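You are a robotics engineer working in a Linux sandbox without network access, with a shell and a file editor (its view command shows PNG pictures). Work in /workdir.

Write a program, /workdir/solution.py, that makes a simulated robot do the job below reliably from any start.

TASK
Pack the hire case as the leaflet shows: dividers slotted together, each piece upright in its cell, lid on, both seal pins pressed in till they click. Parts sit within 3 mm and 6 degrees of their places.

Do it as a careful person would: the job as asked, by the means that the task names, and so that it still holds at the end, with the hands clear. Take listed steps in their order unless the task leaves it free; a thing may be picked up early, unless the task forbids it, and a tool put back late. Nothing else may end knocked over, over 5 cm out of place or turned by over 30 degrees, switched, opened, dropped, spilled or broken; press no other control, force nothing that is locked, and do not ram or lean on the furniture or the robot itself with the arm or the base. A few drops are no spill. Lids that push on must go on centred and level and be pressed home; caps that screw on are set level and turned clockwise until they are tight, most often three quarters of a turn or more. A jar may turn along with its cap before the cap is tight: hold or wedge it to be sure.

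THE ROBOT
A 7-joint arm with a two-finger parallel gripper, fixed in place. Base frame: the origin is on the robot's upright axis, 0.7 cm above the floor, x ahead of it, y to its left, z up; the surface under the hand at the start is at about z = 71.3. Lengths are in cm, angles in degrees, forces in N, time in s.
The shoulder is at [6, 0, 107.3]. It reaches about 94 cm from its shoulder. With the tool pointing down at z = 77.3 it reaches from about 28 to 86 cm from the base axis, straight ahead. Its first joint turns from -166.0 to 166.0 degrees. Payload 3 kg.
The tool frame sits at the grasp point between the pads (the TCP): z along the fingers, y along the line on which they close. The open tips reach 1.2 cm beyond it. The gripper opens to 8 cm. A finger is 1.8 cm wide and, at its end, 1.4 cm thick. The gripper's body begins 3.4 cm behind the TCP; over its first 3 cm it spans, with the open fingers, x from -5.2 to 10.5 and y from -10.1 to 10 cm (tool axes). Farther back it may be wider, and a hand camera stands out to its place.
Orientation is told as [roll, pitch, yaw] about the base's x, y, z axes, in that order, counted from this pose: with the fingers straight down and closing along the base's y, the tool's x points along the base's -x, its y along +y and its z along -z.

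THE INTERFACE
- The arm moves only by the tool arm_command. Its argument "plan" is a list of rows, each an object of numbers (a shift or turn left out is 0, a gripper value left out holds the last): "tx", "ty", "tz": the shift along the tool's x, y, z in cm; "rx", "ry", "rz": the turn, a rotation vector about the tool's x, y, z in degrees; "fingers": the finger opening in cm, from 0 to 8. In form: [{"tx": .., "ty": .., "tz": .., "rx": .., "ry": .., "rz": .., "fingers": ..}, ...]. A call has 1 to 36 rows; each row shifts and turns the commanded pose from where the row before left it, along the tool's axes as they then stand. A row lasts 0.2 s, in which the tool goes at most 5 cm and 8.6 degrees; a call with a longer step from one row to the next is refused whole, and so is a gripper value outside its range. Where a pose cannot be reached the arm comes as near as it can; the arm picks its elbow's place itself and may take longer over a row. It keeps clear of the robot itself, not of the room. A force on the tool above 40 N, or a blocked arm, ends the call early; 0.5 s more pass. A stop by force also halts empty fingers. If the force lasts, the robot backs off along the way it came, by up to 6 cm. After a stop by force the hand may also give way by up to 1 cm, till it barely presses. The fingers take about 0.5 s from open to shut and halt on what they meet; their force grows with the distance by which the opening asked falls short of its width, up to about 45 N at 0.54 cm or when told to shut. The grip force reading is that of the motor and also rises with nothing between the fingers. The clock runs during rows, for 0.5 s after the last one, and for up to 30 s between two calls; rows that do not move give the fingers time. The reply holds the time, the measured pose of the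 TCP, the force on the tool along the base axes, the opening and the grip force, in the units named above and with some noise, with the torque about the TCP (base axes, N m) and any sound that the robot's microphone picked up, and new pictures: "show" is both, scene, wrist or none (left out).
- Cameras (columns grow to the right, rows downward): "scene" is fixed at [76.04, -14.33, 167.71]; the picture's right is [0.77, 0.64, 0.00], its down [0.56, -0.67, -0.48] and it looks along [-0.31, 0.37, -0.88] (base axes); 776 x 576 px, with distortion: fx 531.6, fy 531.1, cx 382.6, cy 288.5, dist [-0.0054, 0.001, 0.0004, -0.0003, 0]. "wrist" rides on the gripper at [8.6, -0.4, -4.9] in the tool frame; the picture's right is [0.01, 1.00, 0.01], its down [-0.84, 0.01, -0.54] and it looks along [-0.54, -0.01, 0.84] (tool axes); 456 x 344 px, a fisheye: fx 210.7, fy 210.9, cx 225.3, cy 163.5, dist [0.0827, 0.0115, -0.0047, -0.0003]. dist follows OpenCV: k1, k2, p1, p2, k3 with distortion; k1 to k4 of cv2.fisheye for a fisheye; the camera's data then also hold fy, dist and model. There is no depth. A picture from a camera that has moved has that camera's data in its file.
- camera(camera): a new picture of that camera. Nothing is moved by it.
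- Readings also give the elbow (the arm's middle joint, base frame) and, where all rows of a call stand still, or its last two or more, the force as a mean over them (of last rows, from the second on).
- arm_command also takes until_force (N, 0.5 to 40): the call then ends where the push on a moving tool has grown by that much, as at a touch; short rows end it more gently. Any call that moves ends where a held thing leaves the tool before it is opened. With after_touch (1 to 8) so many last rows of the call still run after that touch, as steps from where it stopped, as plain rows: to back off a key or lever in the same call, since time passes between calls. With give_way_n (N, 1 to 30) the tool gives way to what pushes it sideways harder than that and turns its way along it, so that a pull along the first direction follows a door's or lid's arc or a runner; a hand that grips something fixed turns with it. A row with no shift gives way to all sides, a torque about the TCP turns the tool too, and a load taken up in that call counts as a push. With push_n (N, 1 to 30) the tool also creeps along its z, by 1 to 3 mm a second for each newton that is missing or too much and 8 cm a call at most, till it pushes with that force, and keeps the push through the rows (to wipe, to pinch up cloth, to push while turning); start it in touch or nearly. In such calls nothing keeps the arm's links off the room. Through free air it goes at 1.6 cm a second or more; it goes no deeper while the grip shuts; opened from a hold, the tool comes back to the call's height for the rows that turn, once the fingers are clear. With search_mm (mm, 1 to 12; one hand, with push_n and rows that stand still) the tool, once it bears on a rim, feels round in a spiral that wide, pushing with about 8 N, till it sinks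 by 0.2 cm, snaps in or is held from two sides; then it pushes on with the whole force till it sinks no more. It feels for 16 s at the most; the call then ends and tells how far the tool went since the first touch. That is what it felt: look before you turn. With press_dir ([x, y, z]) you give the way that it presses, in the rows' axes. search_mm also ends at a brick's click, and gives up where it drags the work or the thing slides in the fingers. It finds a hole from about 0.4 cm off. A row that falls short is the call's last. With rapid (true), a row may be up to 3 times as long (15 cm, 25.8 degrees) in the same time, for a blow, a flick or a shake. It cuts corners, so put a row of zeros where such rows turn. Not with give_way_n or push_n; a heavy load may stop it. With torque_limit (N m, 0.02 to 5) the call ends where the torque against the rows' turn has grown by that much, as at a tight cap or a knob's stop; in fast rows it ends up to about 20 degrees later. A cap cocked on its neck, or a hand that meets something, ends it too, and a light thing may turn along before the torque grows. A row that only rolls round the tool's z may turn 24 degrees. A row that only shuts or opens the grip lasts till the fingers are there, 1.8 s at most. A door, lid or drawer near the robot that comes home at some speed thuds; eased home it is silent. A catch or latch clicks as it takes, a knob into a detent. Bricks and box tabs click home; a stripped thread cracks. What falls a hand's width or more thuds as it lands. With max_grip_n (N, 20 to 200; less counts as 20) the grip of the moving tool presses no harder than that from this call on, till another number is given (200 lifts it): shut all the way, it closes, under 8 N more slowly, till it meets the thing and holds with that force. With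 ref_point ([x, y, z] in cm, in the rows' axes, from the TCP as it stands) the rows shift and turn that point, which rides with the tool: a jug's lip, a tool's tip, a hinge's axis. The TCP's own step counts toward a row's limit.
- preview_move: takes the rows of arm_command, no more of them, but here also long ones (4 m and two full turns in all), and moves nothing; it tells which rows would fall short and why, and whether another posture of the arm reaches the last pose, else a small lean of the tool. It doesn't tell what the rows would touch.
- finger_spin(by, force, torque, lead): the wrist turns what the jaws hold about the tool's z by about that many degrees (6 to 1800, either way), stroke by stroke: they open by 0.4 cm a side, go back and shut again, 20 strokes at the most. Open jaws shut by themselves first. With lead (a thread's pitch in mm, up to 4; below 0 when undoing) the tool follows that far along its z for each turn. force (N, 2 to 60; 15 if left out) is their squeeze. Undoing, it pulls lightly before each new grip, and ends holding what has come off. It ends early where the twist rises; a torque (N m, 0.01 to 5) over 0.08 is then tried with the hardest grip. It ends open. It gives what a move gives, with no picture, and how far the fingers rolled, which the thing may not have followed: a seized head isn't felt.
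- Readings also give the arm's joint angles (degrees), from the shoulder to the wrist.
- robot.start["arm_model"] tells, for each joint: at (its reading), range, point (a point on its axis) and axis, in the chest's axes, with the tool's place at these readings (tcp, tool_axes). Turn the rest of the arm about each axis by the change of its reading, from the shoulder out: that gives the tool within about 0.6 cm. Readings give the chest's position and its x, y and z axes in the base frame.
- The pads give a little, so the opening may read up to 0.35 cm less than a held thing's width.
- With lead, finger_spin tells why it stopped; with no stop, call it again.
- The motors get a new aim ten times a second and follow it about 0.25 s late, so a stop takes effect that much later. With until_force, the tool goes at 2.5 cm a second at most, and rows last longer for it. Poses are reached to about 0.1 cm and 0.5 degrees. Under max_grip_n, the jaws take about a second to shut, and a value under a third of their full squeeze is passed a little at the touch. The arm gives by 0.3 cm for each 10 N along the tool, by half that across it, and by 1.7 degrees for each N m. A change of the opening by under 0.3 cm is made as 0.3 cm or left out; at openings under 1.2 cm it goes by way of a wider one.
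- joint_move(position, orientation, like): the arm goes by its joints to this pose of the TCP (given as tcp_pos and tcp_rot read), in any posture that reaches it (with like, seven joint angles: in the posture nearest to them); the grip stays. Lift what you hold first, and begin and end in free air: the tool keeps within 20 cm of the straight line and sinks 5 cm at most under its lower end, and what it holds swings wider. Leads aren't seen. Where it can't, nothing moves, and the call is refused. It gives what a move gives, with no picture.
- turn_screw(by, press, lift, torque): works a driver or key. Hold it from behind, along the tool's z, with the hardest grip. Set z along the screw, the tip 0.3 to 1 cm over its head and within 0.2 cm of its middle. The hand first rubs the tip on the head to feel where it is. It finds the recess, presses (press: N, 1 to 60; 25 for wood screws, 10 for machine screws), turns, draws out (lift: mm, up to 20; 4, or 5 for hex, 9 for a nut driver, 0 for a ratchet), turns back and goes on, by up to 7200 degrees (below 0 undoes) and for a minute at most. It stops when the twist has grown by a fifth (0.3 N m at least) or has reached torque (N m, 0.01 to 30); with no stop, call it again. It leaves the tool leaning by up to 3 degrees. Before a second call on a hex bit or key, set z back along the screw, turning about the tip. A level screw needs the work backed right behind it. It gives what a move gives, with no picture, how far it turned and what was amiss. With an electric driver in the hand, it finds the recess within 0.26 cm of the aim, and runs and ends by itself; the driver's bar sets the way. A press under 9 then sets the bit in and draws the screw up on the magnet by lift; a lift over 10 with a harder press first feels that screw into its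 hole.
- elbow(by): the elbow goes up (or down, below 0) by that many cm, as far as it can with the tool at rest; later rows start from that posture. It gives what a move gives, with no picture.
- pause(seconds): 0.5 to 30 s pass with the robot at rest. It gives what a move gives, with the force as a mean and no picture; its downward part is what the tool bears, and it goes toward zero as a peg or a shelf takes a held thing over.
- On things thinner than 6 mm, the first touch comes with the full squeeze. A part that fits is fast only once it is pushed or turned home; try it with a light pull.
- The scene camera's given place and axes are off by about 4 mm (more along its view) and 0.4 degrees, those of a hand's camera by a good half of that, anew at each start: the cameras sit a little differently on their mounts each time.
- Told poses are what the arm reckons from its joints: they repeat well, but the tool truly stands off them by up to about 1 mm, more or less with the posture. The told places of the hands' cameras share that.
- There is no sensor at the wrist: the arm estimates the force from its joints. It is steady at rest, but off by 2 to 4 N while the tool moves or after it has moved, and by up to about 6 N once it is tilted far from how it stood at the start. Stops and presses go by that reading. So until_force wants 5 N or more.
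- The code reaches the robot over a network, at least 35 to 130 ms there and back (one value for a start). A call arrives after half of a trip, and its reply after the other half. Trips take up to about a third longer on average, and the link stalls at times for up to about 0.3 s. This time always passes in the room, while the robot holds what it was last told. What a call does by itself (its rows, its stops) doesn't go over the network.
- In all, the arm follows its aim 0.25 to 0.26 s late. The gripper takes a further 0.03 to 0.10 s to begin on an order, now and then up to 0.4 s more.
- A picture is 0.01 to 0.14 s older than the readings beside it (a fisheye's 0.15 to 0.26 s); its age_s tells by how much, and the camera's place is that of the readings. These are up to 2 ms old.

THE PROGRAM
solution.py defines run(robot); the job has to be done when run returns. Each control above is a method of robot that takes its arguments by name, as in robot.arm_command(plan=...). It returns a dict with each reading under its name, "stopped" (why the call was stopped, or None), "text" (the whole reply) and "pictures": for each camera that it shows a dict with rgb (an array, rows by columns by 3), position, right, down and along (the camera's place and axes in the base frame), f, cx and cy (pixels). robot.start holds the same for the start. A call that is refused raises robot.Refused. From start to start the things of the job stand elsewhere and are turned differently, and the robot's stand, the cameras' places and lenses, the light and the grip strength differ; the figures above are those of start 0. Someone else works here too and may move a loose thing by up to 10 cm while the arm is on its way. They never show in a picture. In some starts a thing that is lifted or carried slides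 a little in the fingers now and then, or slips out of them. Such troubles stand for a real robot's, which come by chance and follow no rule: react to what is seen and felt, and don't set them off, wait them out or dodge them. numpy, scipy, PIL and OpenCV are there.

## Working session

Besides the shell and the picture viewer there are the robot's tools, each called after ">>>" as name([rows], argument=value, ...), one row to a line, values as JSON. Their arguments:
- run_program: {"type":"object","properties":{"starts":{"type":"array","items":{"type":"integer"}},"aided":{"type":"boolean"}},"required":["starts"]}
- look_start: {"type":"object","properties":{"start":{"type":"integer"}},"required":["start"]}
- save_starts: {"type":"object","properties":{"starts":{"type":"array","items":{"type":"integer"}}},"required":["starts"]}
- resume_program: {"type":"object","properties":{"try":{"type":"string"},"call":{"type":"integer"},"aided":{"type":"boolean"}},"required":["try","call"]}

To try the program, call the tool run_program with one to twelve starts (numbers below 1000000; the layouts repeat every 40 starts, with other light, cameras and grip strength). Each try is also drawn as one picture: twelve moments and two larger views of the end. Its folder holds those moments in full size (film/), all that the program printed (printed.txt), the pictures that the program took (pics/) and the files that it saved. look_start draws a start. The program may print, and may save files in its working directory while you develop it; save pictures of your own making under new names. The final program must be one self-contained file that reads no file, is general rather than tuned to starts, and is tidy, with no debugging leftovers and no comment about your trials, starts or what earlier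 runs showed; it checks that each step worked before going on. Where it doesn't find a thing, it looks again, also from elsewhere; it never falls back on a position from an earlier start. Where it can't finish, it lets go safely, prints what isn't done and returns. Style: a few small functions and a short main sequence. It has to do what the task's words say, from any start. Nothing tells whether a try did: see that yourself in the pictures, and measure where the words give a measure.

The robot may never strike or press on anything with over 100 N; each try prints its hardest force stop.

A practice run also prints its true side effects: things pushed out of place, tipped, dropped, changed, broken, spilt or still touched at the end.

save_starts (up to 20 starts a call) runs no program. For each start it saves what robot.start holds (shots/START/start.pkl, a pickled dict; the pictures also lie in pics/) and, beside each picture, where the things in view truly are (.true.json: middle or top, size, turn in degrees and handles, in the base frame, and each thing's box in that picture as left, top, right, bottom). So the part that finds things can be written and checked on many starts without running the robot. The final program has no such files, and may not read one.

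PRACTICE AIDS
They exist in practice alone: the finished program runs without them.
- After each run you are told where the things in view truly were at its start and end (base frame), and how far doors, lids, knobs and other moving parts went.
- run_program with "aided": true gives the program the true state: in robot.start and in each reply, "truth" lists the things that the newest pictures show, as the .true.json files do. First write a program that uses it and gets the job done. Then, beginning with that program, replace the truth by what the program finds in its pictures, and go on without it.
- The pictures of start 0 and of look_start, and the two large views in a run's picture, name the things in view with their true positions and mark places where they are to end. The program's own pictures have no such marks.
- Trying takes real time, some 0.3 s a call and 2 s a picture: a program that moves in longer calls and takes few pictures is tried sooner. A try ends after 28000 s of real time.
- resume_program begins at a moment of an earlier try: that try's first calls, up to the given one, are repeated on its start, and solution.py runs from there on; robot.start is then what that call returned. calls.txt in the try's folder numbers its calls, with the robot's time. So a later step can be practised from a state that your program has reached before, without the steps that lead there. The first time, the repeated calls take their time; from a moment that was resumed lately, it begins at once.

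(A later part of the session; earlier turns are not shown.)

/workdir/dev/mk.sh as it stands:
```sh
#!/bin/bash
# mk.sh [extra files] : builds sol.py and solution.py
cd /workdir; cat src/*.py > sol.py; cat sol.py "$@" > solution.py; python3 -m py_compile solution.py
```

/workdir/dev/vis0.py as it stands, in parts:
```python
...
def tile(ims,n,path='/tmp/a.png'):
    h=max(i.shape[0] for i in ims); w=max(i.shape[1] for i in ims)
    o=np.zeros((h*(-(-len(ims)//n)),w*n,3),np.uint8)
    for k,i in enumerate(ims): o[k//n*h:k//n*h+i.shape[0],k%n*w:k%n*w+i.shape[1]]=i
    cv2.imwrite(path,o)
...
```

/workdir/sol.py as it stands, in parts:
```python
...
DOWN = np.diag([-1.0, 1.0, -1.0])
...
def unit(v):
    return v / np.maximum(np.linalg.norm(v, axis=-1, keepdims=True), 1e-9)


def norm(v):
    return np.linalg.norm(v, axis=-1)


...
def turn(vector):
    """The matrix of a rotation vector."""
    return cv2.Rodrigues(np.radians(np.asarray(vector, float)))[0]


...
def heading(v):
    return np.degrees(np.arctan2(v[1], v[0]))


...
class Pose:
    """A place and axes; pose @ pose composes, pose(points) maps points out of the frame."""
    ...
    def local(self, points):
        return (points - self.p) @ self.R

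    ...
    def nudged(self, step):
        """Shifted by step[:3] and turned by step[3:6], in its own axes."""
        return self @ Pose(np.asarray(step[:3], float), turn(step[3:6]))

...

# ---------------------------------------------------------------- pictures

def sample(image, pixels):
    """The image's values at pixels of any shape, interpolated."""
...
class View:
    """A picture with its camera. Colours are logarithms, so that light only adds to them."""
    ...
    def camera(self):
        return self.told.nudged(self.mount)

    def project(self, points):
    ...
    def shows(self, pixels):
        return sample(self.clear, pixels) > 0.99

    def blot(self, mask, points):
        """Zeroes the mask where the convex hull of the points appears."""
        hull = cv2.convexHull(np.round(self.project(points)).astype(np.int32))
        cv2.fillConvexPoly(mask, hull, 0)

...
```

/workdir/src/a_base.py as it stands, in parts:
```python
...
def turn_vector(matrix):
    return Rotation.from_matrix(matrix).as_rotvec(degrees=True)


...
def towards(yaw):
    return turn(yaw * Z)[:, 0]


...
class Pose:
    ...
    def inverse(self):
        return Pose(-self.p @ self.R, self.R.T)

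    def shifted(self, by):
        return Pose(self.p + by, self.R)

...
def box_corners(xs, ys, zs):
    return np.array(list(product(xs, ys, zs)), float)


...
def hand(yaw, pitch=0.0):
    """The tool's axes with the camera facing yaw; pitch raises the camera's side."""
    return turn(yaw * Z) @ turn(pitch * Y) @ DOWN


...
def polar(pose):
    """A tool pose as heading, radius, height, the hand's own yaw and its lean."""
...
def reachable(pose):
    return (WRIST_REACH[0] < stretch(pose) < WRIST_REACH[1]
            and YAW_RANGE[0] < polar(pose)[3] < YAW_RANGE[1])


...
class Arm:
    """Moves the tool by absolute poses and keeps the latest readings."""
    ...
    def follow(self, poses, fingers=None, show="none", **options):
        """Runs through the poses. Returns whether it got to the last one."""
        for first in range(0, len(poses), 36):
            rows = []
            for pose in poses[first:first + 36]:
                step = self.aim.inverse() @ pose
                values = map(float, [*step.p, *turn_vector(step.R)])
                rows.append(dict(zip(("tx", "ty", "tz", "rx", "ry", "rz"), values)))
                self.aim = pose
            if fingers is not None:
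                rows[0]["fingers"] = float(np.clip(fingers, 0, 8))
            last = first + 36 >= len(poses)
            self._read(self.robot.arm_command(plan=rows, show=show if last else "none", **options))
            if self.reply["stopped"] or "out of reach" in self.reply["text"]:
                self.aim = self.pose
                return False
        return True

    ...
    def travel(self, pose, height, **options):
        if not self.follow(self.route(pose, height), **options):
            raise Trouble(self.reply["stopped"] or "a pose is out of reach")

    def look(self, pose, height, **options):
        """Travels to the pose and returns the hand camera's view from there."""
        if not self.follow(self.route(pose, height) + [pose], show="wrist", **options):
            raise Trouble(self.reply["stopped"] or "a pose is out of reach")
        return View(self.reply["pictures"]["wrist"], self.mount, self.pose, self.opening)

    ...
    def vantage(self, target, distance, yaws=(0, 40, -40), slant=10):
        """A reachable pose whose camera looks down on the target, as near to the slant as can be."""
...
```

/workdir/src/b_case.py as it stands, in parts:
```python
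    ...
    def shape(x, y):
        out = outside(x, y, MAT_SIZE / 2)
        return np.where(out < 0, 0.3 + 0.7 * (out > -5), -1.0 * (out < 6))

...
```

View /tmp/a.png

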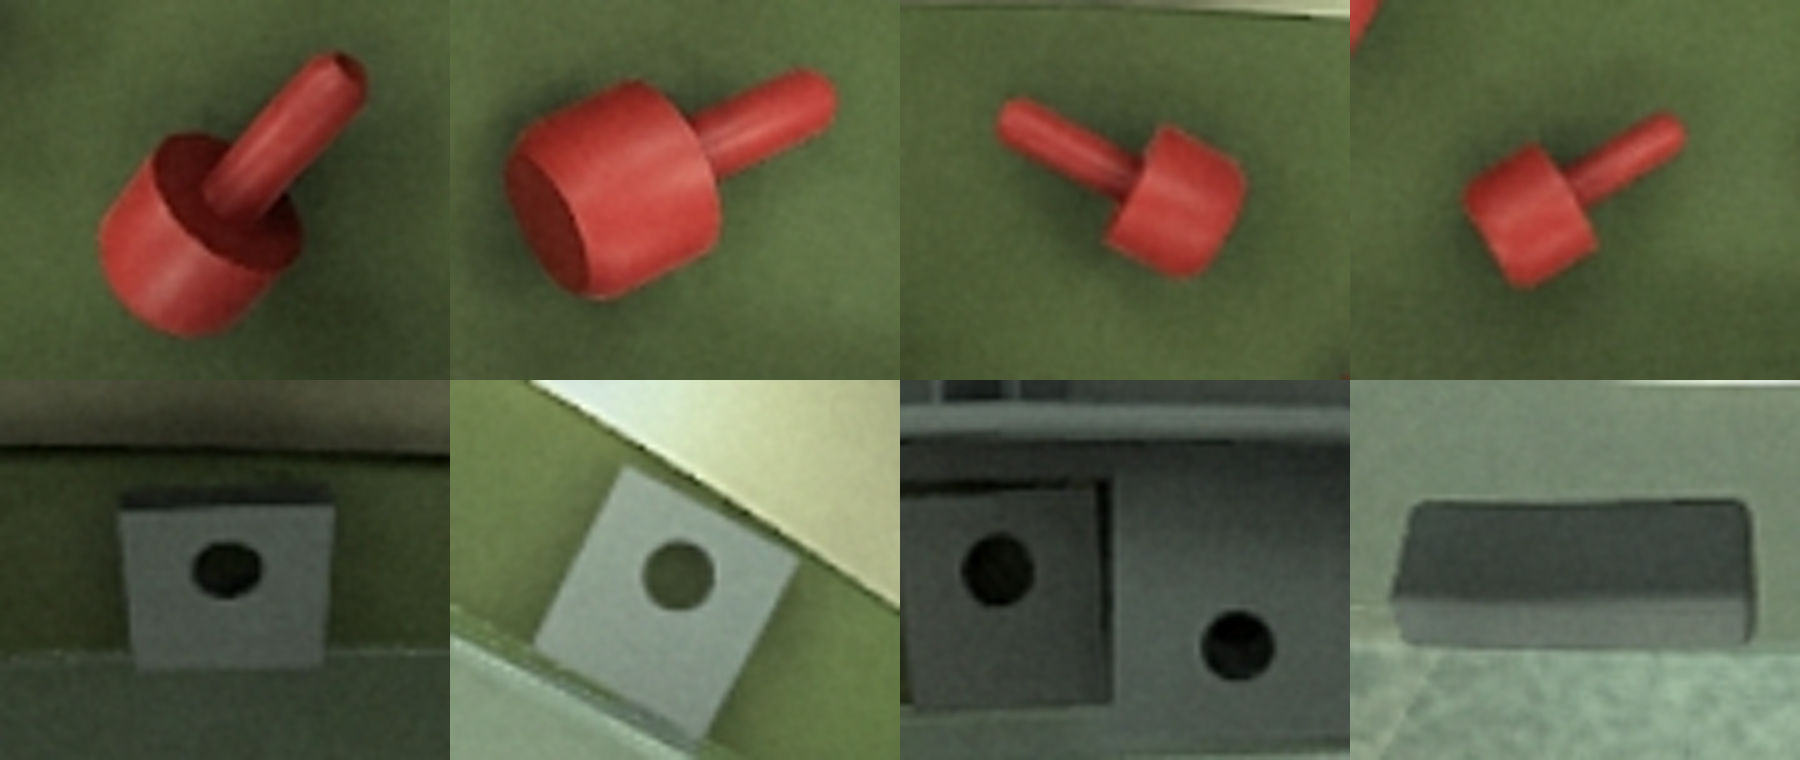

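```bash
cd /workdir && cat > src/a_fit.py <<'E'


# ---------------------------------------------------------------- fitting models to pictures
# An edge is a pair of close points, directed so that the thing lies to its left.

GREEN = np.array([-0.4, 1.0, -0.6], np.float32)
RED = np.array([1.0, -1.0, 0.0], np.float32)
BLUE = np.array([-0.5, -0.5, 1.0], np.float32)
LIGHT = np.full(3, 1 / 3, np.float32)


def more(colour):
    """The contrast of a thing that has more of this colour than what is beside it."""
    return lambda step: step @ colour


def edges_along(corners, spacing):
    """Edges at even distances along a chain of points."""
    corners = np.asarray(corners, float)
    way = np.r_[0, np.cumsum(norm(np.diff(corners, axis=0)))]
    count = max(round(way[-1] / spacing), 1)
    at = (np.arange(count)[:, None] + [0.5, 0.52]) * way[-1] / count
    return np.stack([np.interp(at, way, column) for column in corners.T], -1)


def ring(radius, z=0.0, count=36):
    angles = np.linspace(0, 2 * np.pi, count + 1)
    return np.c_[radius * np.cos(angles), radius * np.sin(angles), np.full(count + 1, z)]


def rectangle(x, y, z):
    return np.array([[x, -y, z], [x, y, z], [-x, y, z], [-x, -y, z], [x, -y, z]])


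def both_ends(edges):
    return np.vstack([edges, edges * [-1, -1, 1]])


def silhouette(view, pose, solids, spacing):
    """The edges round the picture of a thing that is made of convex solids."""
    hulls = [solid[cv2.convexHull(np.float32(view.project(pose(solid))), None, True, False)[:, 0]]
             for solid in solids]
    parts = [unhidden(view, pose, edges_along(np.vstack([hull, hull[:1]]), spacing),
                      [pose(other) for other in hulls if other is not hull]) for hull in hulls]
    return np.vstack(parts)


def unhidden(view, pose, edges, solids):
    """Those of a thing's edges that the solids don't cover."""
    mask = np.ones_like(view.clear)
    for solid in solids:
        view.blot(mask, solid)
    return edges[sample(mask, view.project(pose(edges[:, 0]))) > 0.99]


def edge_pixels(view, edges):
    """Where edges appear, and their normals towards the thing."""
    ends = view.project(edges)
    along = unit(ends[..., 1, :] - ends[..., 0, :])
    return ends[..., 0, :], along[..., ::-1] * [1, -1]


def find_edges(view, edges, contrast, span):
    """The best step in colour within span pixels of each edge: pixels, normals and strengths."""
    pixels, normals = edge_pixels(view, edges)
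    offsets = np.arange(-span - 1, span + 1.1, 0.25)
    line = pixels[:, None] + offsets[:, None] * normals[:, None]
    aside = normals[:, None, ::-1] * [1, -1]
    colours = np.mean([sample(view.colour, line + k * aside) for k in (-1, 0, 1)], 0)
    steps = ndimage.gaussian_filter1d(contrast(colours[:, 6:] - colours[:, :-6]), 1.0, axis=1)
    before, here, after, offsets = steps[:, :-2], steps[:, 1:-1], steps[:, 2:], offsets[4:-4]
    peaks = np.where((here >= before) & (here > after), np.maximum(here, 0), 0)
    best = np.arange(len(edges)), np.argmax(np.sqrt(peaks) / (1 + (offsets / span) ** 2), 1)
    bend = np.minimum(before - 2 * here + after, -1e-9)
    found = offsets[best[1]] + np.clip((before - after) / bend, -1, 1)[best] / 8
    return pixels + found[:, None] * normals, normals, peaks[best]


@dataclass
class Fit:
    pose: Pose
    growth: float       # the thing's size against the model's
    support: float      # the share of the edges in view that are where the model has them


def refine(views, pose, model, doubt, spans=(5, 3, 2)):
    """Moves a model until its edges meet those in the pictures.

    model(view, pose) lists (edges, contrast). doubt tells how unsure the start is: three shifts
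    and three turns in the thing's axes, then, if wanted, its growth and the hand camera's mount.
    """
    doubt = np.pad(np.array(doubt, float), (0, 13 - len(doubt)))
    spread = np.diag(doubt)[:, doubt > 0]
    mount, first_mount = views[0].mount, views[0].mount.copy()

    def apply(free):
        values = spread @ free
        mount[:] = first_mount + values[7:]
        return pose.nudged(values), 1 + values[6]

    def misses(free):
        placed, growth = apply(free)
        return np.concatenate([np.sum((view.project(placed(points * growth)) - pixels) * normals, 1)
                               for view, points, pixels, normals in matches] + [[]])

    def cost(free):
        miss = misses(free) / (0.25 * span)
        return np.r_[np.sign(miss) * np.sqrt(np.log1p(miss ** 2)), free]

    free = np.zeros(spread.shape[1])
    for span in spans:
        (placed, growth), matches, in_view = apply(free), [], 0
        for view in views:
            parts = []
            for edges, contrast in model(view, placed):
                edges = edges[view.shows(view.project(placed(edges[:, 0] * growth)))]
                pixels, normals, strength = find_edges(view, placed(edges * growth), contrast, span)
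                parts.append([values[strength > 0.035] for values in (edges[:, 0], pixels, normals)])
                in_view += len(edges)
            matches.append((view, *map(np.vstack, zip(*parts))))
        free = least_squares(cost, free, method="lm", ftol=1e-3).x
    return Fit(*apply(free), np.sum(np.abs(misses(free)) < 0.9) / max(in_view, 12))
E
sed -i '/^GREEN = /,+1d' src/b_case.py && dev/mk.sh && cat > dev/t.py <<'E'
import sys; sys.path.insert(0,'/workdir'); sys.path.insert(0,'/workdir/dev')
import pickle, glob, time, json
from sol import *
import sol
from vis0 import tile
np.set_printoptions(precision=3,suppress=True,linewidth=200)
def tool_of(o): return Pose(np.array(o['tcp_pos'],float),Rotation.from_euler('xyz',o['tcp_rot'],degrees=True).as_matrix()@DOWN)
def wv(o,mount): return View(o['pictures']['wrist'],mount,tool_of(o),o['width'])
def draw(view,ptsets,crop=None,size=450,cols=((0,255,255),(255,0,255),(0,0,255),(255,255,0)),text=None,gain=1.):
    im=np.clip(view.data['rgb'][...,::-1]*float(gain),0,255).astype(np.uint8); qs=[view.project(np.reshape(p,(-1,3))) for p in ptsets]
    if crop is None: k=size/im.shape[1]; o=np.zeros(2); sh=(size,int(im.shape[0]*k))
    else:
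        q=view.project(np.reshape(crop,(-1,3))) if crop is not True else np.vstack(qs)
        q=np.clip(q,0,[im.shape[1],im.shape[0]])
        lo,hi=q.min(0)-8,q.max(0)+8; w=(hi-lo).max(); o=(lo+hi)/2-w/2; k=size/w; sh=(size,size)
    out=cv2.warpAffine(im,np.array([[k,0,-k*o[0]],[0,k,-k*o[1]]]),sh,flags=cv2.INTER_CUBIC if k>=1 else cv2.INTER_LINEAR)
    for i,q in enumerate(qs):
        for x,y in (q-o)*k:
            if -9<x<3000 and -9<y<3000: cv2.circle(out,(int(round(x)),int(round(y))),1 if k>1.4 else 0,cols[i%len(cols)],-1)
    if text is not None: cv2.putText(out,str(text),(4,18),0,.6,(0,255,255),2)
    return out
def ray(view,px):
    r=least_squares(lambda d:view.project(view.camera(np.r_[d,1.]))-px,[0,0.]).x
    return view.camera.p,unit(view.camera.R@np.r_[r,1.])
def hit(view,px,z):
    c,d=ray(view,np.array(px,float)); return c+d*(z-c[2])/d[2]
def start0():
    L=pickle.load(open('/workdir/runs/004_start0/log.pkl','rb'))[1:]+pickle.load(open('/workdir/runs/005_start0/log.pkl','rb'))[1:15]
    m=np.array([-0.069,-0.048,-0.259,-0.032,0.177,-0.19])
    h0,h1=np.array([34.16,42.076,71.92]),np.array([54.065,22.,71.92])
    return [wv(o,m) for o in L],Pose((h0+h1)/2,turn(heading(h1-h0)*Z))
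E
python3 - <<'E'
exec(open('/workdir/dev/t.py').read())
V,C=start0(); s=.965
def pin_solids(d):
    R,H,r,Ls,ch,ct=d
    return [np.vstack([ring(R,0),ring(R,H-ch),ring(R-ch,H)]),np.vstack([ring(r,0),ring(r,-Ls+ct*1.5),ring(r-ct,-Ls)])]
ims=[]
for px,tip in [((294,141),(315,127)),((245,101),(213,83))]:
    p=hit(V[8],px,72.8); t=hit(V[8],tip,72.8); z=unit(p-t)
    pose=Pose(p-.7*z,np.array([np.cross(Z,z),Z,z]).T)
    d=np.array([.87,1.45,.33,2.3,.15,.1])
    vs=[V[i] for i in (6,7,8,9,10,12,13,14,15,21,22) if V[i].shows(V[i].project(p))]
    for span in (5,3,2,2,2):
        M=[]
        for v in vs:
            sol_=pin_solids(d)
            for k,S in enumerate(sol_):
                idx=cv2.convexHull(np.float32(v.project(pose(S))),None,True,False)[:,0]; idx=np.r_[idx,idx[0]]
                Wt=np.eye(len(S))[idx]
                way=np.r_[0,np.cumsum(norm(np.diff(S[idx],axis=0)))]; at=(np.arange(50)[:,None]+[.5,.52])*way[-1]/50
                W=np.stack([np.interp(at,way,c) for c in Wt.T],-1); E=W@S
                mask=v.clear.copy(); v.blot(mask,pose(sol_[1-k])); ok=sample(mask,v.project(pose(E[:,0])))>.99
                q,n,st=find_edges(v,pose(E),more(RED),span); ok&=st>.1
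                M.append((v,k,W[ok,0],q[ok],n[ok]))
        def res(x):
            S=pin_solids(d+x[5:]); P=pose.nudged(np.r_[x[:5],0])
            return np.concatenate([((v.project(P(W@S[k]))-q)*n).sum(1) for v,k,W,q,n in M])
        r=least_squares(res,np.zeros(11),loss='cauchy',f_scale=.5); pose=pose.nudged(np.r_[r.x[:5],0]); d=d+r.x[5:]
    print(len(vs),'dims',d/s,'p',pose.p,C.local(pose.p),'axis',pose.R[:,2],np.median(abs(r.fun)))
    f=refine(vs,pose,lambda v,p:[(silhouette(v,p,pin_solids(d),.15),more(RED))],[1,1,1,10,10,0]); print(f.pose.p,f.support)
    ims+=[draw(v,[pose(silhouette(v,pose,pin_solids(d),.15)[:,0])],True,300) for v in vs[:6]]
tile(ims,6)
E
```

```text
11 dims [1.031 1.558 0.393 2.288 0.229 0.174] p [39.114 16.688 72.959] [  7.381 -14.357   1.039] axis [ 0.983 -0.181  0.01 ] 0.30667477454778674
[39.113 16.687 72.96 ] 0.9758342922899885
10 dims [1.03  1.538 0.385 2.347 0.252 0.219] p [40.218 10.813 72.949] [ 12.331 -17.71    1.029] axis [-0.322  0.947  0.004] 0.3012474708458365
[40.218 10.812 72.948] 0.9816031537450722
```

View /tmp/a.png

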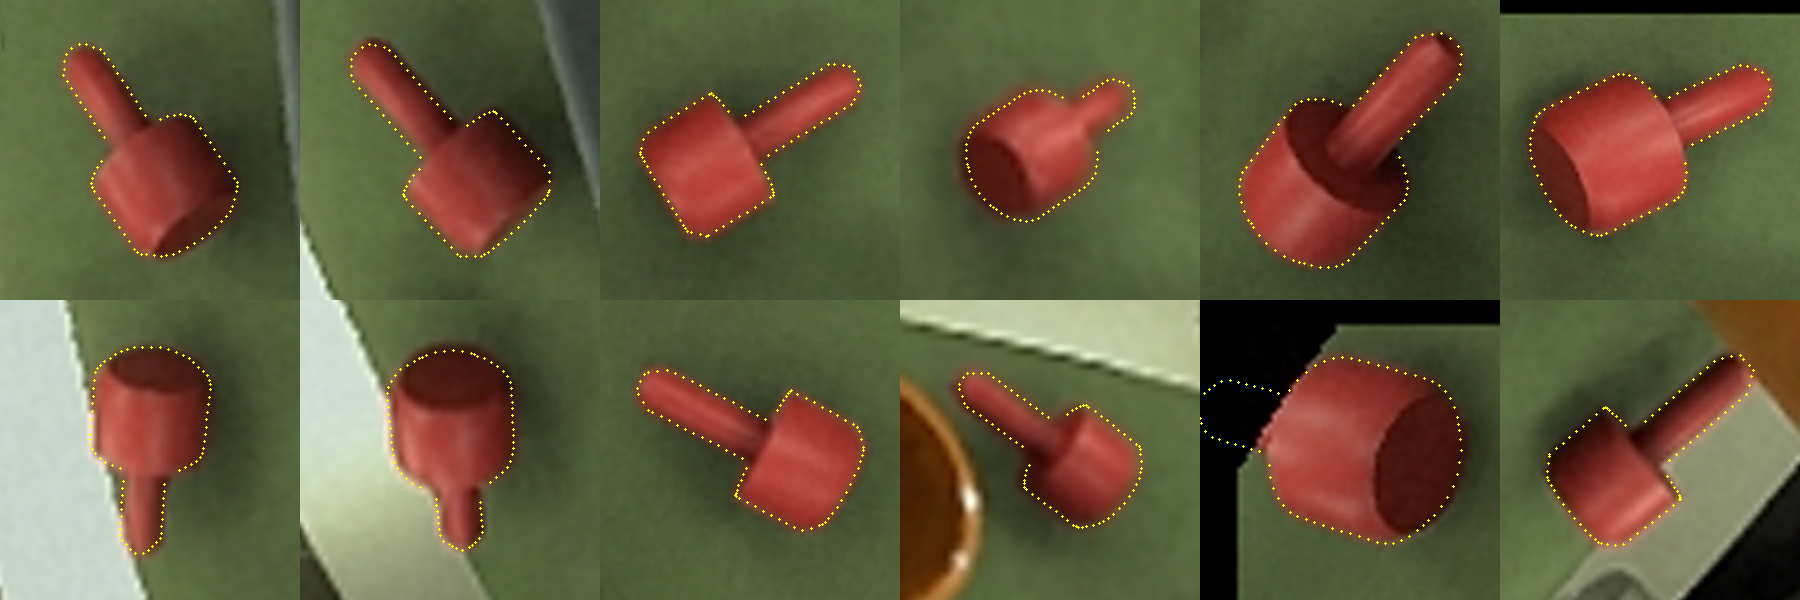

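```bash
cd /workdir && cat >> dev/t.py <<'E'
def fitdims(vs,pose,d,fn,free=(0,1,2,5),spans=(5,3,2,2,2)):
    """fn(d)-> list of ('sil'|'line', points, contrast, n)"""
    d=np.array(d,float); free=list(free)
    for span in spans:
        M=[]
        for v in vs:
            for k,(kind,S,con,n) in enumerate(fn(d)):
                idx=np.arange(len(S))
                if kind=='sil': idx=cv2.convexHull(np.float32(v.project(pose(S))),None,True,False)[:,0]; idx=np.r_[idx,idx[0]]
                Wt=np.eye(len(S))[idx]
                way=np.r_[0,np.cumsum(norm(np.diff(S[idx],axis=0)))]; at=(np.arange(n)[:,None]+[.5,.52])*way[-1]/n
                W=np.stack([np.interp(at,way,c) for c in Wt.T],-1); E=W@S
                ok=v.shows(v.project(pose(E[:,0])))
                q,nn,st=find_edges(v,pose(E),con,span); ok&=st>.04
                M.append((v,k,W[ok,0],q[ok],nn[ok]))
        def ap(x):
            st=np.zeros(6); st[free]=x[:len(free)]; return pose.nudged(st),d+x[len(free):]
        def res(x):
            P,dd=ap(x); S=fn(dd)
            return np.concatenate([((v.project(P(W@S[k][1]))-q)*n).sum(1) for v,k,W,q,n in M]+[x*.3])
        r=least_squares(res,np.zeros(len(free)+len(d)),loss='cauchy',f_scale=.2*span); pose,d=ap(r.x)
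    return pose,d,np.median(abs(r.fun)),[[pose(W@fn(d)[k][1]) for v2,k,W,q,n in M if v2 is v] for v in vs]
E
python3 - <<'E'
exec(open('/workdir/dev/t.py').read())
V,C=start0(); s=.965
a=hit(V[19],(242.6,113),72.22); b=hit(V[16],(179.6,140),72.22); print(a,b,norm(a-b)/s)
L=Pose((a+b)/2-.3*Z,turn(heading(b-a)*Z))
def fn(d):
    hx,r,ex,w=d
    out=[]
    for m in ([1,1,1],[-1,-1,1]):
        out+=[('line',(ring(r,.3)+hx*X)*m,norm,16),('line',np.array([[ex-2,-w,.3],[ex,-w,.3],[ex,w,.3],[ex-2,w,.3]])*m,more(LIGHT),24)]
    return out
vs=[V[i] for i in (16,19,20,2)]
L,d,e,pts=fitdims(vs,L,[14.14,.5,15.25,1.45],fn); print(L.p,L.yaw,d,d/s,e, C.local(L.p))
ims=[draw(v,p,None,600) for v,p in zip(vs[:2],pts)]
def fh(d): return [('sil',box_corners((-d[0],d[0]),(-d[1],d[1]),d[2:4]),norm,50)]
vs=[V[i] for i in (0,1,2,17,18,11,16)]
H,d,e,pts=fitdims(vs,L,[2.4,.55,3.8,5.8],fh,(0,1,5)); print(L.local(H.p),H.yaw,d,d/s,e)
ims+=[draw(v,p,True,450) for v,p in zip(vs[3:4],pts[3:])]
def fb(d): return [('sil',box_corners((-d[0],d[0]),(-d[1],d[1]),(0,d[2])),more(LIGHT),150)]
vs=[V[i] for i in (0,2,17,18,19,20,11,16)]
H,d,e,pts=fitdims(vs,L,[12.15,9.26,3.8],fb,(0,1,5)); print(L.local(H.p),H.yaw,d,d/s,e)
ims+=[draw(vs[i],pts[i],None,600) for i in (1,4,5)]
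tile(ims,3)
def fc(d):
    hx,r,ex,w,zl,rx,ry,rz,t=d
    out=[]
    for m in ([1,1,1],[-1,-1,1]):
        out+=[('line',(ring(r,zl)+hx*X)*m,more(-LIGHT),16),('line',np.array([[ex-2,-w,zl],[ex,-w,zl],[ex,w,zl],[ex-2,w,zl]])*m,more(LIGHT+BLUE*.5),24)]
    return out+[('line',rectangle(rx,ry,rz),more(LIGHT),80),('line',rectangle(rx-t,ry-t,rz)[::-1],more(LIGHT),80)]
vs=[V[i] for i in (3,4,5,6,7,13,14,15,16,21,22,23)]
C2,d,e,pts=fitdims(vs,C,np.array([14.65,.4,15.8,1.5,3.2,12.15,9.15,4.4,.3])*s,fc,(0,1,5),(3,2,2)); print(C.local(C2.p),C2.yaw-C.yaw,d,d/s,e)
E
```

```text
[15.819 62.846 72.22 ] [36.935 44.105 72.22 ] 29.256934342235656
[26.393 53.444 72.213] -41.630022531969345 [14.126  0.492 15.24   1.475] [14.638  0.509 15.793  1.529] 0.2851599945175534 [-27.677   2.489   0.293]
[-0.024 -0.014  0.   ] -42.16082493266433 [2.535 0.596 3.543 5.384] [2.627 0.618 3.672 5.579] 0.2899635135405654
[ 0.021 -0.045  0.   ] -41.62472766828468 [12.178  9.266  3.277] [12.619  9.602  3.396] 0.3856908032807307
[-0.012 -0.003  0.   ] 0.0044334947334263575 [14.145  0.382 15.253  1.481  3.107 11.731  8.858  4.282  0.304] [14.658  0.396 15.806  1.534  3.22  12.157  9.179  4.437  0.315] 0.22750147277136257
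```

View /tmp/a.png

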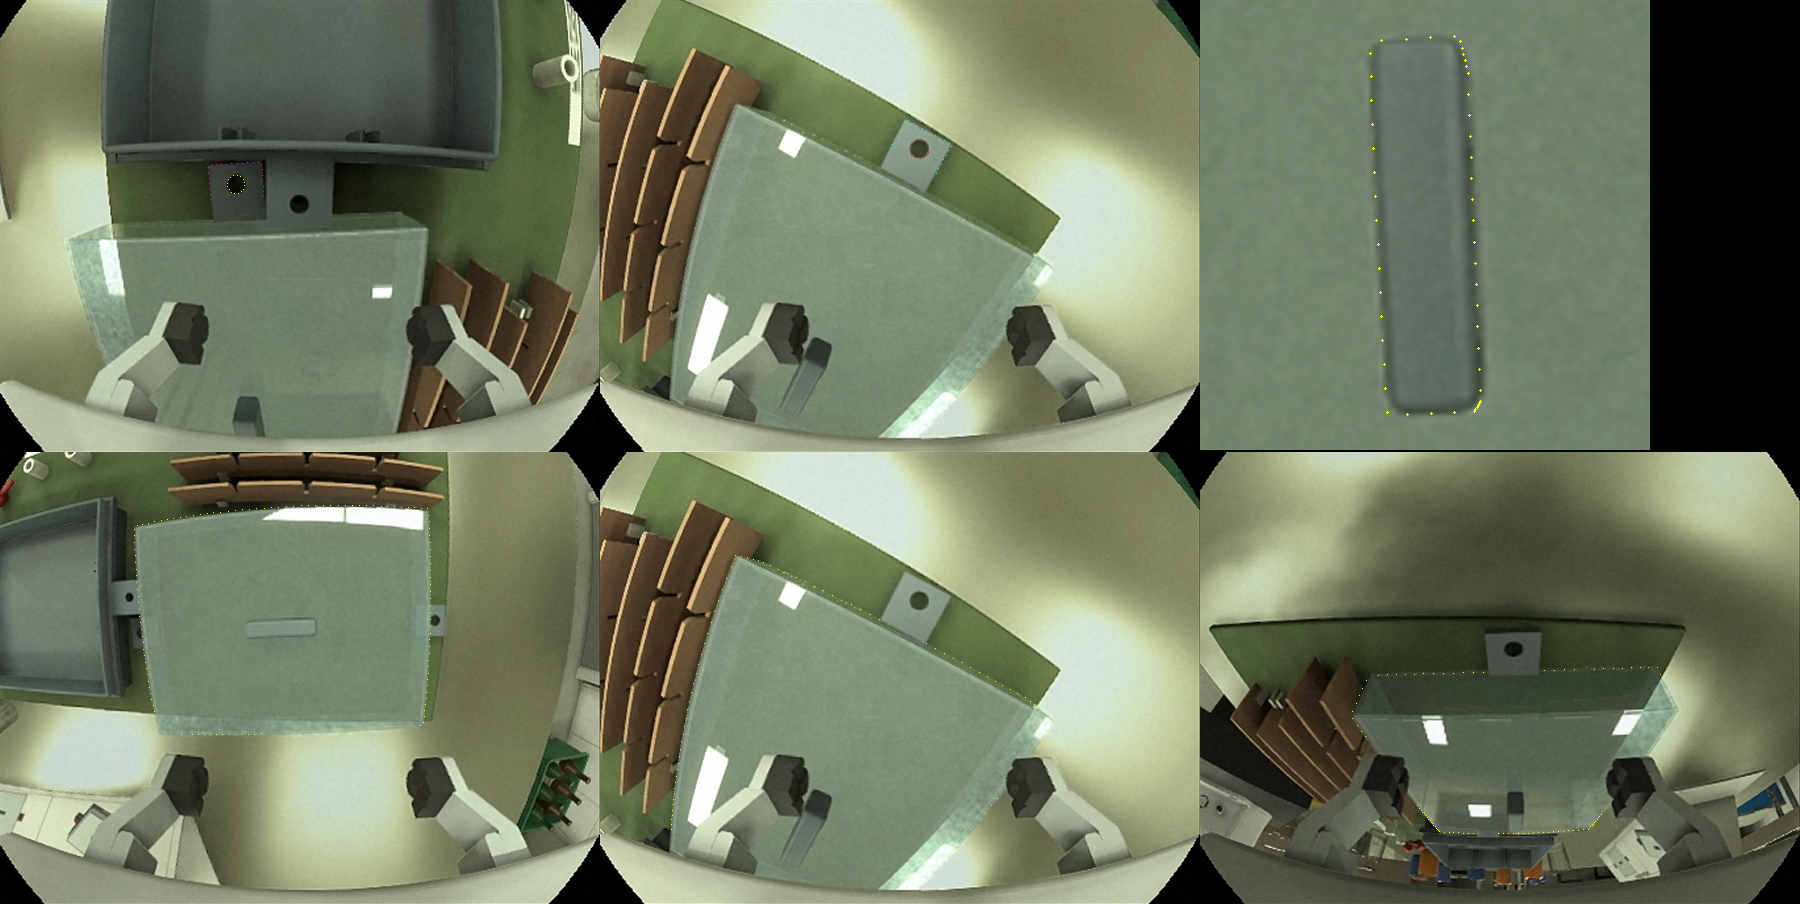

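```bash
cd /workdir; ls runs/007_start0/pics | head -8; head -5 runs/007_start0/calls.txt; python3 - <<'E'
import pickle,cv2,glob,numpy as np
L=pickle.load(open('/workdir/runs/007_start0/log.pkl','rb'))
print([k for k in L[1]], [k for k in L[1]['pictures']['wrist']])
f=sorted(glob.glob('/workdir/runs/007_start0/pics/*wrist.png'))
for a,o in zip(f,L): print(a,np.abs(cv2.imread(a)[...,::-1].astype(int)-o['pictures']['wrist']['rgb']).max())
print(L[1]['text'][:900]); print(L[1]['truth'][0]); print(L[0]['arm_model'])
E
```

```text
000_scene.json
000_scene.png
000_wrist.json
000_wrist.png
021_wrist.json
021_wrist.png
025_wrist.json
025_wrist.png
1 2.3 s arm_command
2 3.3 s arm_command
3 8.8 s arm_command
4 9.5 s arm_command
5 15.2 s arm_command
['stopped', 'text', 'clock', 'tcp_pos', 'tcp_rot', 'ft_force', 'mean force', 'wrist_torque', 'width', 'grasp_force', 'joint angles', 'elbow', "joints allow a turn about the tool's z of", 'chest position', 'chest axes', 'truth', 'pictures'] ['position', 'right', 'down', 'along', 'f', 'cx', 'cy', 'fy', 'dist', 'model', 'age_s', 'rgb']
/workdir/runs/007_start0/pics/000_wrist.png 0
/workdir/runs/007_start0/pics/021_wrist.png 0
/workdir/runs/007_start0/pics/025_wrist.png 0
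/workdir/runs/007_start0/pics/030_wrist.png 0
/workdir/runs/007_start0/pics/032_wrist.png 0
/workdir/runs/007_start0/pics/035_wrist.png 0
/workdir/runs/007_start0/pics/037_wrist.png 0
/workdir/runs/007_start0/pics/041_wrist.png 0
/workdir/runs/007_start0/pics/042_wrist.png 0
/workdir/runs/007_start0/pics/044_wrist.png 0
/workdir/runs/007_start0/pics/047_wrist.png 0
/workdir/runs/007_start0/pics/049_wrist.png 0
/workdir/runs/007_start0/pics/053_wrist.png 0
clock: 38.2
tcp_pos: [47.51, 8.57, 79.44]
tcp_rot: [0.0, -0.1, 44.7]
ft_force: [1.8, 1.3, 1.5]
mean force: [1.83, 1.42, 1.19]
wrist_torque: [-0.05, 0.27, 0.05]
width: 0.0
grasp_force: 35.0
joint angles: [36.0, 17.1, -19.7, 149.8, 22.6, 15.1, -49.6]
elbow: [21.21, 7.61, 135.21]
joints allow a turn about the tool's z of: [200.0, -220.0]
chest position: [-0.0, 0.01, 107.29]
chest axes: [[1.0, 0.0, 0.0], [0.0, 1.0, 0.0], [0.0, 0.0, 1.0]]
{'name': 'long divider', 'centre': [15.4, 44.8, 73.8], 'size': [22.6, 0.3, 3.7], 'yaw': 135.0, 'tilt': 0, 'foot_top_z': [71.9, 75.6]}
{'at': [76.1, -26.19, 0.92, 157.81, 0.54, 48.36, 76.56], 'range': [[-164.0, 164.0], [-99.0, 99.0], [-164.0, 164.0], [6.0, 174.0], [-164.0, 164.0], [-33.0, 179.0], [-209.0, 119.0]], 'point': [[6.0, 0.0, 0.0], [6.0, 0.0, 0.0], [2.65, -13.54, 28.36], [4.3, -6.32, 32.0], [12.17, 26.95, 12.65], [12.17, 26.95, 12.65], [14.21, 35.51, 1.96]], 'axis': [[0.0, 0.0, 1.0], [-0.9707, 0.2403, 0.0], [-0.1061, -0.4284, 0.8973], [-0.974, 0.2263, -0.0071], [0.1737, 0.727, -0.6643], [-0.9726, 0.2325, 0.0], [0.0, 0.0002, -1.0]], 'slides': [False, False, False, False, False, False, False], 'tcp': [14.22, 35.51, -8.04], 'tool_axes': [[-1.0, 0.0001, 0.0], [0.0001, 1.0, 0.0002], [0.0, 0.0002, -1.0]]}
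```

```bash
cd /workdir && cat > dev/harness.py <<'E'


# ---- dev harness
import pickle as _pk, traceback as _tb, sys as _sys, time as _time, builtins as _b
_LOG = []; _OUT = []
def print(*a):
    with np.printoptions(precision=2, suppress=True, linewidth=220):
        _OUT.append('[%d] ' % len(_LOG) + ' '.join(str(x) for x in a))
def _slim(o):
    o = dict(o); o['pictures'] = {k: {a: b for a, b in p.items() if a != 'rgb'} for k, p in (o.get('pictures') or {}).items()}
    return o
class _Spy:
    def __init__(s, r):
        s._r = r; s.start = r.start; s.Refused = r.Refused; _LOG.append(('start', {}, _slim(r.start), ''))
    def __getattr__(s, name):
        def call(**kw):
            o = getattr(s._r, name)(**kw)
            st = [f.name for f in _tb.extract_stack()]; st = st[st.index('run') + 2:-1]
            _LOG.append((name, kw, _slim(o), '/'.join(st)))
            return o
        return call
_run = run
def run(robot):
    t0 = _time.process_time()
    try:
        _run(_Spy(robot))
    except Exception:
        _OUT.append(_tb.format_exc()); _b.print(_OUT[-1][-500:])
    finally:
        _OUT.append('cpu %.0f calls %d pics %d' % (_time.process_time() - t0, len(_LOG), sum(len(l[2]['pictures']) for l in _LOG)))
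        _pk.dump(_LOG, open('log.pkl', 'wb')); open('out.txt', 'w').write('\n'.join(_OUT) + '\n'); _b.print(_OUT[-1])
E
python3 - <<'E'
import re
s=open('/workdir/src/a_base.py').read()
s=s.replace('''            rows = []
            for pose in poses[first:first + 36]:''','''            rows, start = [], self.aim
            for pose in poses[first:first + 36]:''')
s=s.replace('''            if self.reply["stopped"] or "out of reach" in self.reply["text"]:
''','''            if "row's line" in (self.reply["stopped"] or ""):
                way = unit(self.aim.p - start.p)
                self.aim = self.aim.shifted((self.pose.p - self.aim.p) @ way * way)
                return False
            if self.reply["stopped"] or "out of reach" in self.reply["text"]:
''')
open('/workdir/src/a_base.py','w').write(s)
E
cat > dev/x_common.py <<'E'
s=.965
_h0,_h1=np.array([34.16,42.076,71.92]),np.array([54.065,22.,71.92])
C=Pose((_h0+_h1)/2,turn(heading(_h1-_h0)*Z))
def rep(arm,tag):
    o=arm.reply; ex={k:x for k,x in o.items() if k not in ('stopped','text','clock','tcp_pos','tcp_rot','ft_force','wrist_torque','width','grasp_force','joint angles','elbow','chest position','chest axes','truth','pictures') and 'allow' not in k}
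    print(tag,C.local(arm.pose.p),'err',arm.pose.p-arm.aim.p,turn_vector(arm.pose.R@arm.aim.R.T),'F',o['ft_force'],'w',o['width'],(o['stopped'] or '')[:40],ex or '')
def pin_hand(pin,alpha):
    # pin frame: z up along the pin, x = up when lying ; hand camera on the tip's side
    z=-np.cos(np.radians(alpha))*X-np.sin(np.radians(alpha))*Z
    x=np.sin(np.radians(alpha))*X-np.cos(np.radians(alpha))*Z
    return pin@Pose(np.array([.6,0,1.1]),np.array([x,np.cross(z,x),z]).T)
E
cat > dev/x1.py <<'E'
def run(robot):
    arm=Arm(robot); top=C.p[2]
    lid=Pose(np.array([26.393,53.444,71.92]),turn(-41.63*Z))
    G=Pose(np.array([0,0,4.15*s+1.2]),hand(0))
    g=lid@G
    arm.look(g.shifted(10*Z),top+20,fingers=4); rep(arm,'over')
    arm.line(g.shifted(2.5*Z),2.5); rep(arm,'near')
    arm.line(g,.5,until_force=8); rep(arm,'down')
    for i in range(2):
        arm.aim=arm.pose; arm.line(g); rep(arm,'settle')
    arm.follow([arm.aim],fingers=0,show='wrist'); rep(arm,'grip')
    arm.line(g.shifted(.3*Z-1.5*C.R[:,0]),.5,until_force=8); rep(arm,'slide')
    arm.line(arm.aim.shifted(10*Z),2); rep(arm,'up')
    t=C.shifted(3.2*s*Z)@G
    arm.look(t.shifted(4*Z),0); rep(arm,'hover')
    arm.aim=arm.pose; arm.line(t.shifted(1.8*Z),1,show='wrist'); rep(arm,'hover2')
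    arm.aim=arm.pose; arm.line(t.shifted(-.6*Z),.3,until_force=8); rep(arm,'on')
    arm.follow([arm.aim]*3,show='wrist'); rep(arm,'still')
    arm.line(arm.aim.shifted(-.4*Z),.1,until_force=12); rep(arm,'press')
    arm.follow([arm.aim],fingers=4); rep(arm,'open')
    arm.look(arm.vantage(C.p,28),top+15,fingers=8); rep(arm,'look')
    ax=unit(np.array([-.322,.947,0])); pin=Pose(np.array([40.218,10.813,72.94]),np.array([Z,np.cross(ax,Z),ax]).T)
    Gv=Pose(np.array([.5,0,.75]),np.array([-Z,np.cross(-X,-Z),-X]).T)
    g=pin@Gv; print(polar(g))
    if not reachable(g): Gv=Gv.nudged([0,0,0,0,0,180]); g=pin@Gv
    arm.look(g.shifted(6*Z),top+14,fingers=3.5); rep(arm,'pin over')
    arm.aim=arm.pose; arm.line(g,.5,until_force=8); rep(arm,'down')
    arm.follow([arm.aim],fingers=0,show='wrist'); rep(arm,'grip')
    ax=-towards(0.); pin=Pose(C([27,-5,1.02]),np.array([Z,np.cross(ax,Z),ax]).T); g=pin@Gv
    arm.travel(g.shifted(1*Z),top+12); arm.aim=arm.pose; arm.line(g.shifted(-.05*Z),.3,until_force=6); rep(arm,'laid')
    arm.follow([arm.aim],fingers=3.5); arm.look(g.shifted(8*Z),0); rep(arm,'laid look')
E
dev/mk.sh dev/x_common.py dev/x1.py dev/harness.py; python3 - <<'E'
exec(open('/workdir/dev/t.py').read())
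V,C=start0()
for t in pickle.load(open('runs/007_start0/log.pkl','rb'))[0]['truth']: print(t['name'],C.local(np.array(t['centre'])).round(1))
E
```

```text
long divider [-29.3 -11.4   1.9]
long divider [-29.3  -8.9   1.9]
short divider [-29.3 -19.    1.9]
short divider [-27.6 -17.4   1.9]
short divider [-29.3 -13.9   1.9]
shot glass [ -5.9 -22.2   2.6]
shot glass [  5.6 -22.4   2.6]
shot glass [33.2  6.8  2.9]
shot glass [11.2 14.1  2.6]
votive glass [ 42.  -21.1   2.2]
votive glass [41.8  4.   2.2]
votive glass [19.8  9.9  2.8]
votive glass [ 19.1 -14.    2.8]
sauce pot [ 28.5 -18.5   2.7]
sauce pot [ 40.5 -13.9   2.4]
sauce pot [24.6 -3.3  2.7]
```

```bash
cd /workdir && sed -i 's/ax=-towards(0.); pin=Pose(C(\[27,-5,1.02\])/ax=C.R[:,0]; pin=Pose(C([-33,5,1.02])/' dev/x1.py && cat >> dev/x1.py <<'E'
    S=[np.vstack([ring(1,0),ring(1,1.27),ring(.77,1.5)]),np.vstack([ring(.38,0),ring(.38,-1.95),ring(.2,-2.22)])]
    model=lambda v,p:[(silhouette(v,p,S,.15),more(RED))]
    arm.mount[:]=[-0.069,-0.048,-0.259,-0.032,0.177,-0.19]
    v1=View(arm.reply['pictures']['wrist'],arm.mount,arm.pose,arm.opening)
    g=pin_hand(pin,50)
    v2=arm.look(g.shifted(5*Z),top+10,fingers=5); rep(arm,'tilted')
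    f=refine([v1,v2],pin,model,[.2,1,1,10,2,0],(10,5,3,2)); print(pin.local(f.pose.p),turn_vector(pin.R.T@f.pose.R),f.support)
    g=pin_hand(f.pose,50)
    arm.aim=arm.pose; arm.line(g,.5,until_force=8); rep(arm,'down')
    arm.follow([arm.aim],fingers=0); rep(arm,'grip')
    held=arm.pose.inverse()@f.pose
    goal=C@Pose(np.array([-14.65*s,0,3.8*s]))
    h=goal@held.inverse()
    print(polar(h),robot.preview_move(plan=[{'tz':-1}])['text'])
    v=arm.look(h.shifted(10*Z),top+16); rep(arm,'hover')
    f=refine([v],arm.pose@held,model,[.2,.05,.2,2,5,0]); print('in hand',(arm.pose@held).local(f.pose.p),turn_vector((arm.pose@held).R.T@f.pose.R),f.support)
    held=arm.pose.inverse()@f.pose; h=goal@held.inverse()
    arm.aim=arm.pose; arm.look(h.shifted(2.7*Z),0); rep(arm,'low')
    arm.aim=arm.pose; arm.line(h.shifted(2.5*Z)); rep(arm,'low')
    arm.line(h.shifted(.5*Z),.2,until_force=6); rep(arm,'in')
    arm.follow([arm.aim]*3,show='wrist'); rep(arm,'still')
    arm.follow([arm.aim]*2,fingers=4,show='wrist'); rep(arm,'open')
    arm.line(arm.aim.shifted(6*Z),2)
    p=goal@Pose(np.array([0,0,2.7]),hand(180))
    arm.look(p.shifted(3*Z),top+14,fingers=0); rep(arm,'over')
    arm.line(p.shifted(-1.2*Z),.2,until_force=30); rep(arm,'press'); print(arm.reply['text'])
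    arm.follow([arm.aim]*3,show='wrist'); rep(arm,'still')
    arm.look(p.shifted(8*Z),0); rep(arm,'end')
E
dev/mk.sh dev/x_common.py dev/x1.py dev/harness.py
```

```text
(no output)
```

>>> run_program(starts=[0], aided=true)

```text
start 0: the program ran to its end; ended at 59 s after 28 calls; force stops 1, the hardest at 91 N; side effects: hc lid is still touched; hc pin1 is still touched; picture: runs/008_start0/film.png
truly, at the start (base frame, cm): long divider middle [15.4, 44.8, 73.8], turned 135.0 degrees; long divider middle [17.2, 46.6, 73.8], turned 135.0 degrees; short divider middle [10.0, 39.5, 73.8], turned 135.0 degrees; short divider middle [12.3, 39.4, 73.8], turned 135.0 degrees; short divider middle [13.6, 43.1, 73.8], turned 135.0 degrees; shot glass middle [24.2, 20.6, 74.5], turned -178.0 degrees; shot glass middle [32.1, 12.3, 74.5], turned 31.0 degrees; shot glass middle [72.3, 13.3, 74.8], turned 153.0 degrees; shot glass middle [62.0, 34.0, 74.5], turned 35.0 degrees; votive glass middle [58.7, -12.7, 74.1], turned -154.0 degrees; votive glass middle [76.4, 5.2, 74.1], turned -153.0 degrees; votive glass middle [65.1, 25.0, 74.7], turned -31.0 degrees; votive glass middle [47.6, 8.6, 74.7], turned 37.0 degrees; sauce pot middle [51.0, -1.2, 74.6], turned 104.0 degrees; sauce pot middle [62.8, -6.5, 74.3], turned 109.0 degrees; sauce pot middle [59.1, 12.3, 74.6], turned 93.0 degrees
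truly, at the end (base frame, cm): long divider middle [15.4, 44.8, 73.8], turned 135.0 degrees; long divider middle [17.2, 46.6, 73.8], turned 135.0 degrees; short divider middle [10.0, 39.5, 73.8], turned 135.0 degrees; short divider middle [12.3, 39.4, 73.8], turned 135.0 degrees; short divider middle [13.6, 43.1, 73.8], turned 135.0 degrees; shot glass middle [24.2, 20.6, 74.5], turned -178.0 degrees; shot glass middle [32.1, 12.3, 74.5], turned 31.0 degrees; shot glass middle [72.3, 13.3, 74.8], turned 153.0 degrees; shot glass middle [62.0, 34.0, 74.5], turned 35.0 degrees; votive glass middle [58.7, -12.7, 74.1], turned -154.0 degrees; votive glass middle [76.4, 5.2, 74.1], turned -153.0 degrees; votive glass middle [65.1, 25.0, 74.7], turned -31.0 degrees; votive glass middle [47.6, 8.6, 74.7], turned 37.0 degrees; sauce pot middle [51.0, -1.2, 74.6], turned 104.0 degrees; sauce pot middle [62.8, -6.5, 74.3], turned 108.0 degrees; sauce pot middle [59.1, 12.3, 74.6], turned 93.0 degrees
py", line 602, in run
    _run(_Spy(robot))
    ~~~~^^^^^^^^^^^^^
  File "solution.py", line 566, in run
    arm.aim=arm.pose; arm.look(h.shifted(2.7*Z),0); rep(arm,'low')
                      ~~~~~~~~^^^^^^^^^^^^^^^^^^^^
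  File "solution.py", line 309, in look
    raise Trouble(self.reply["stopped"] or "a pose is out of reach")
<run_path>.Trouble: stopped in row 4: the force on the tool passed its limit at 91 N (the readings are from after the stop); the commanded pose is now the measured one

cpu 0 calls 29 pics 14
```

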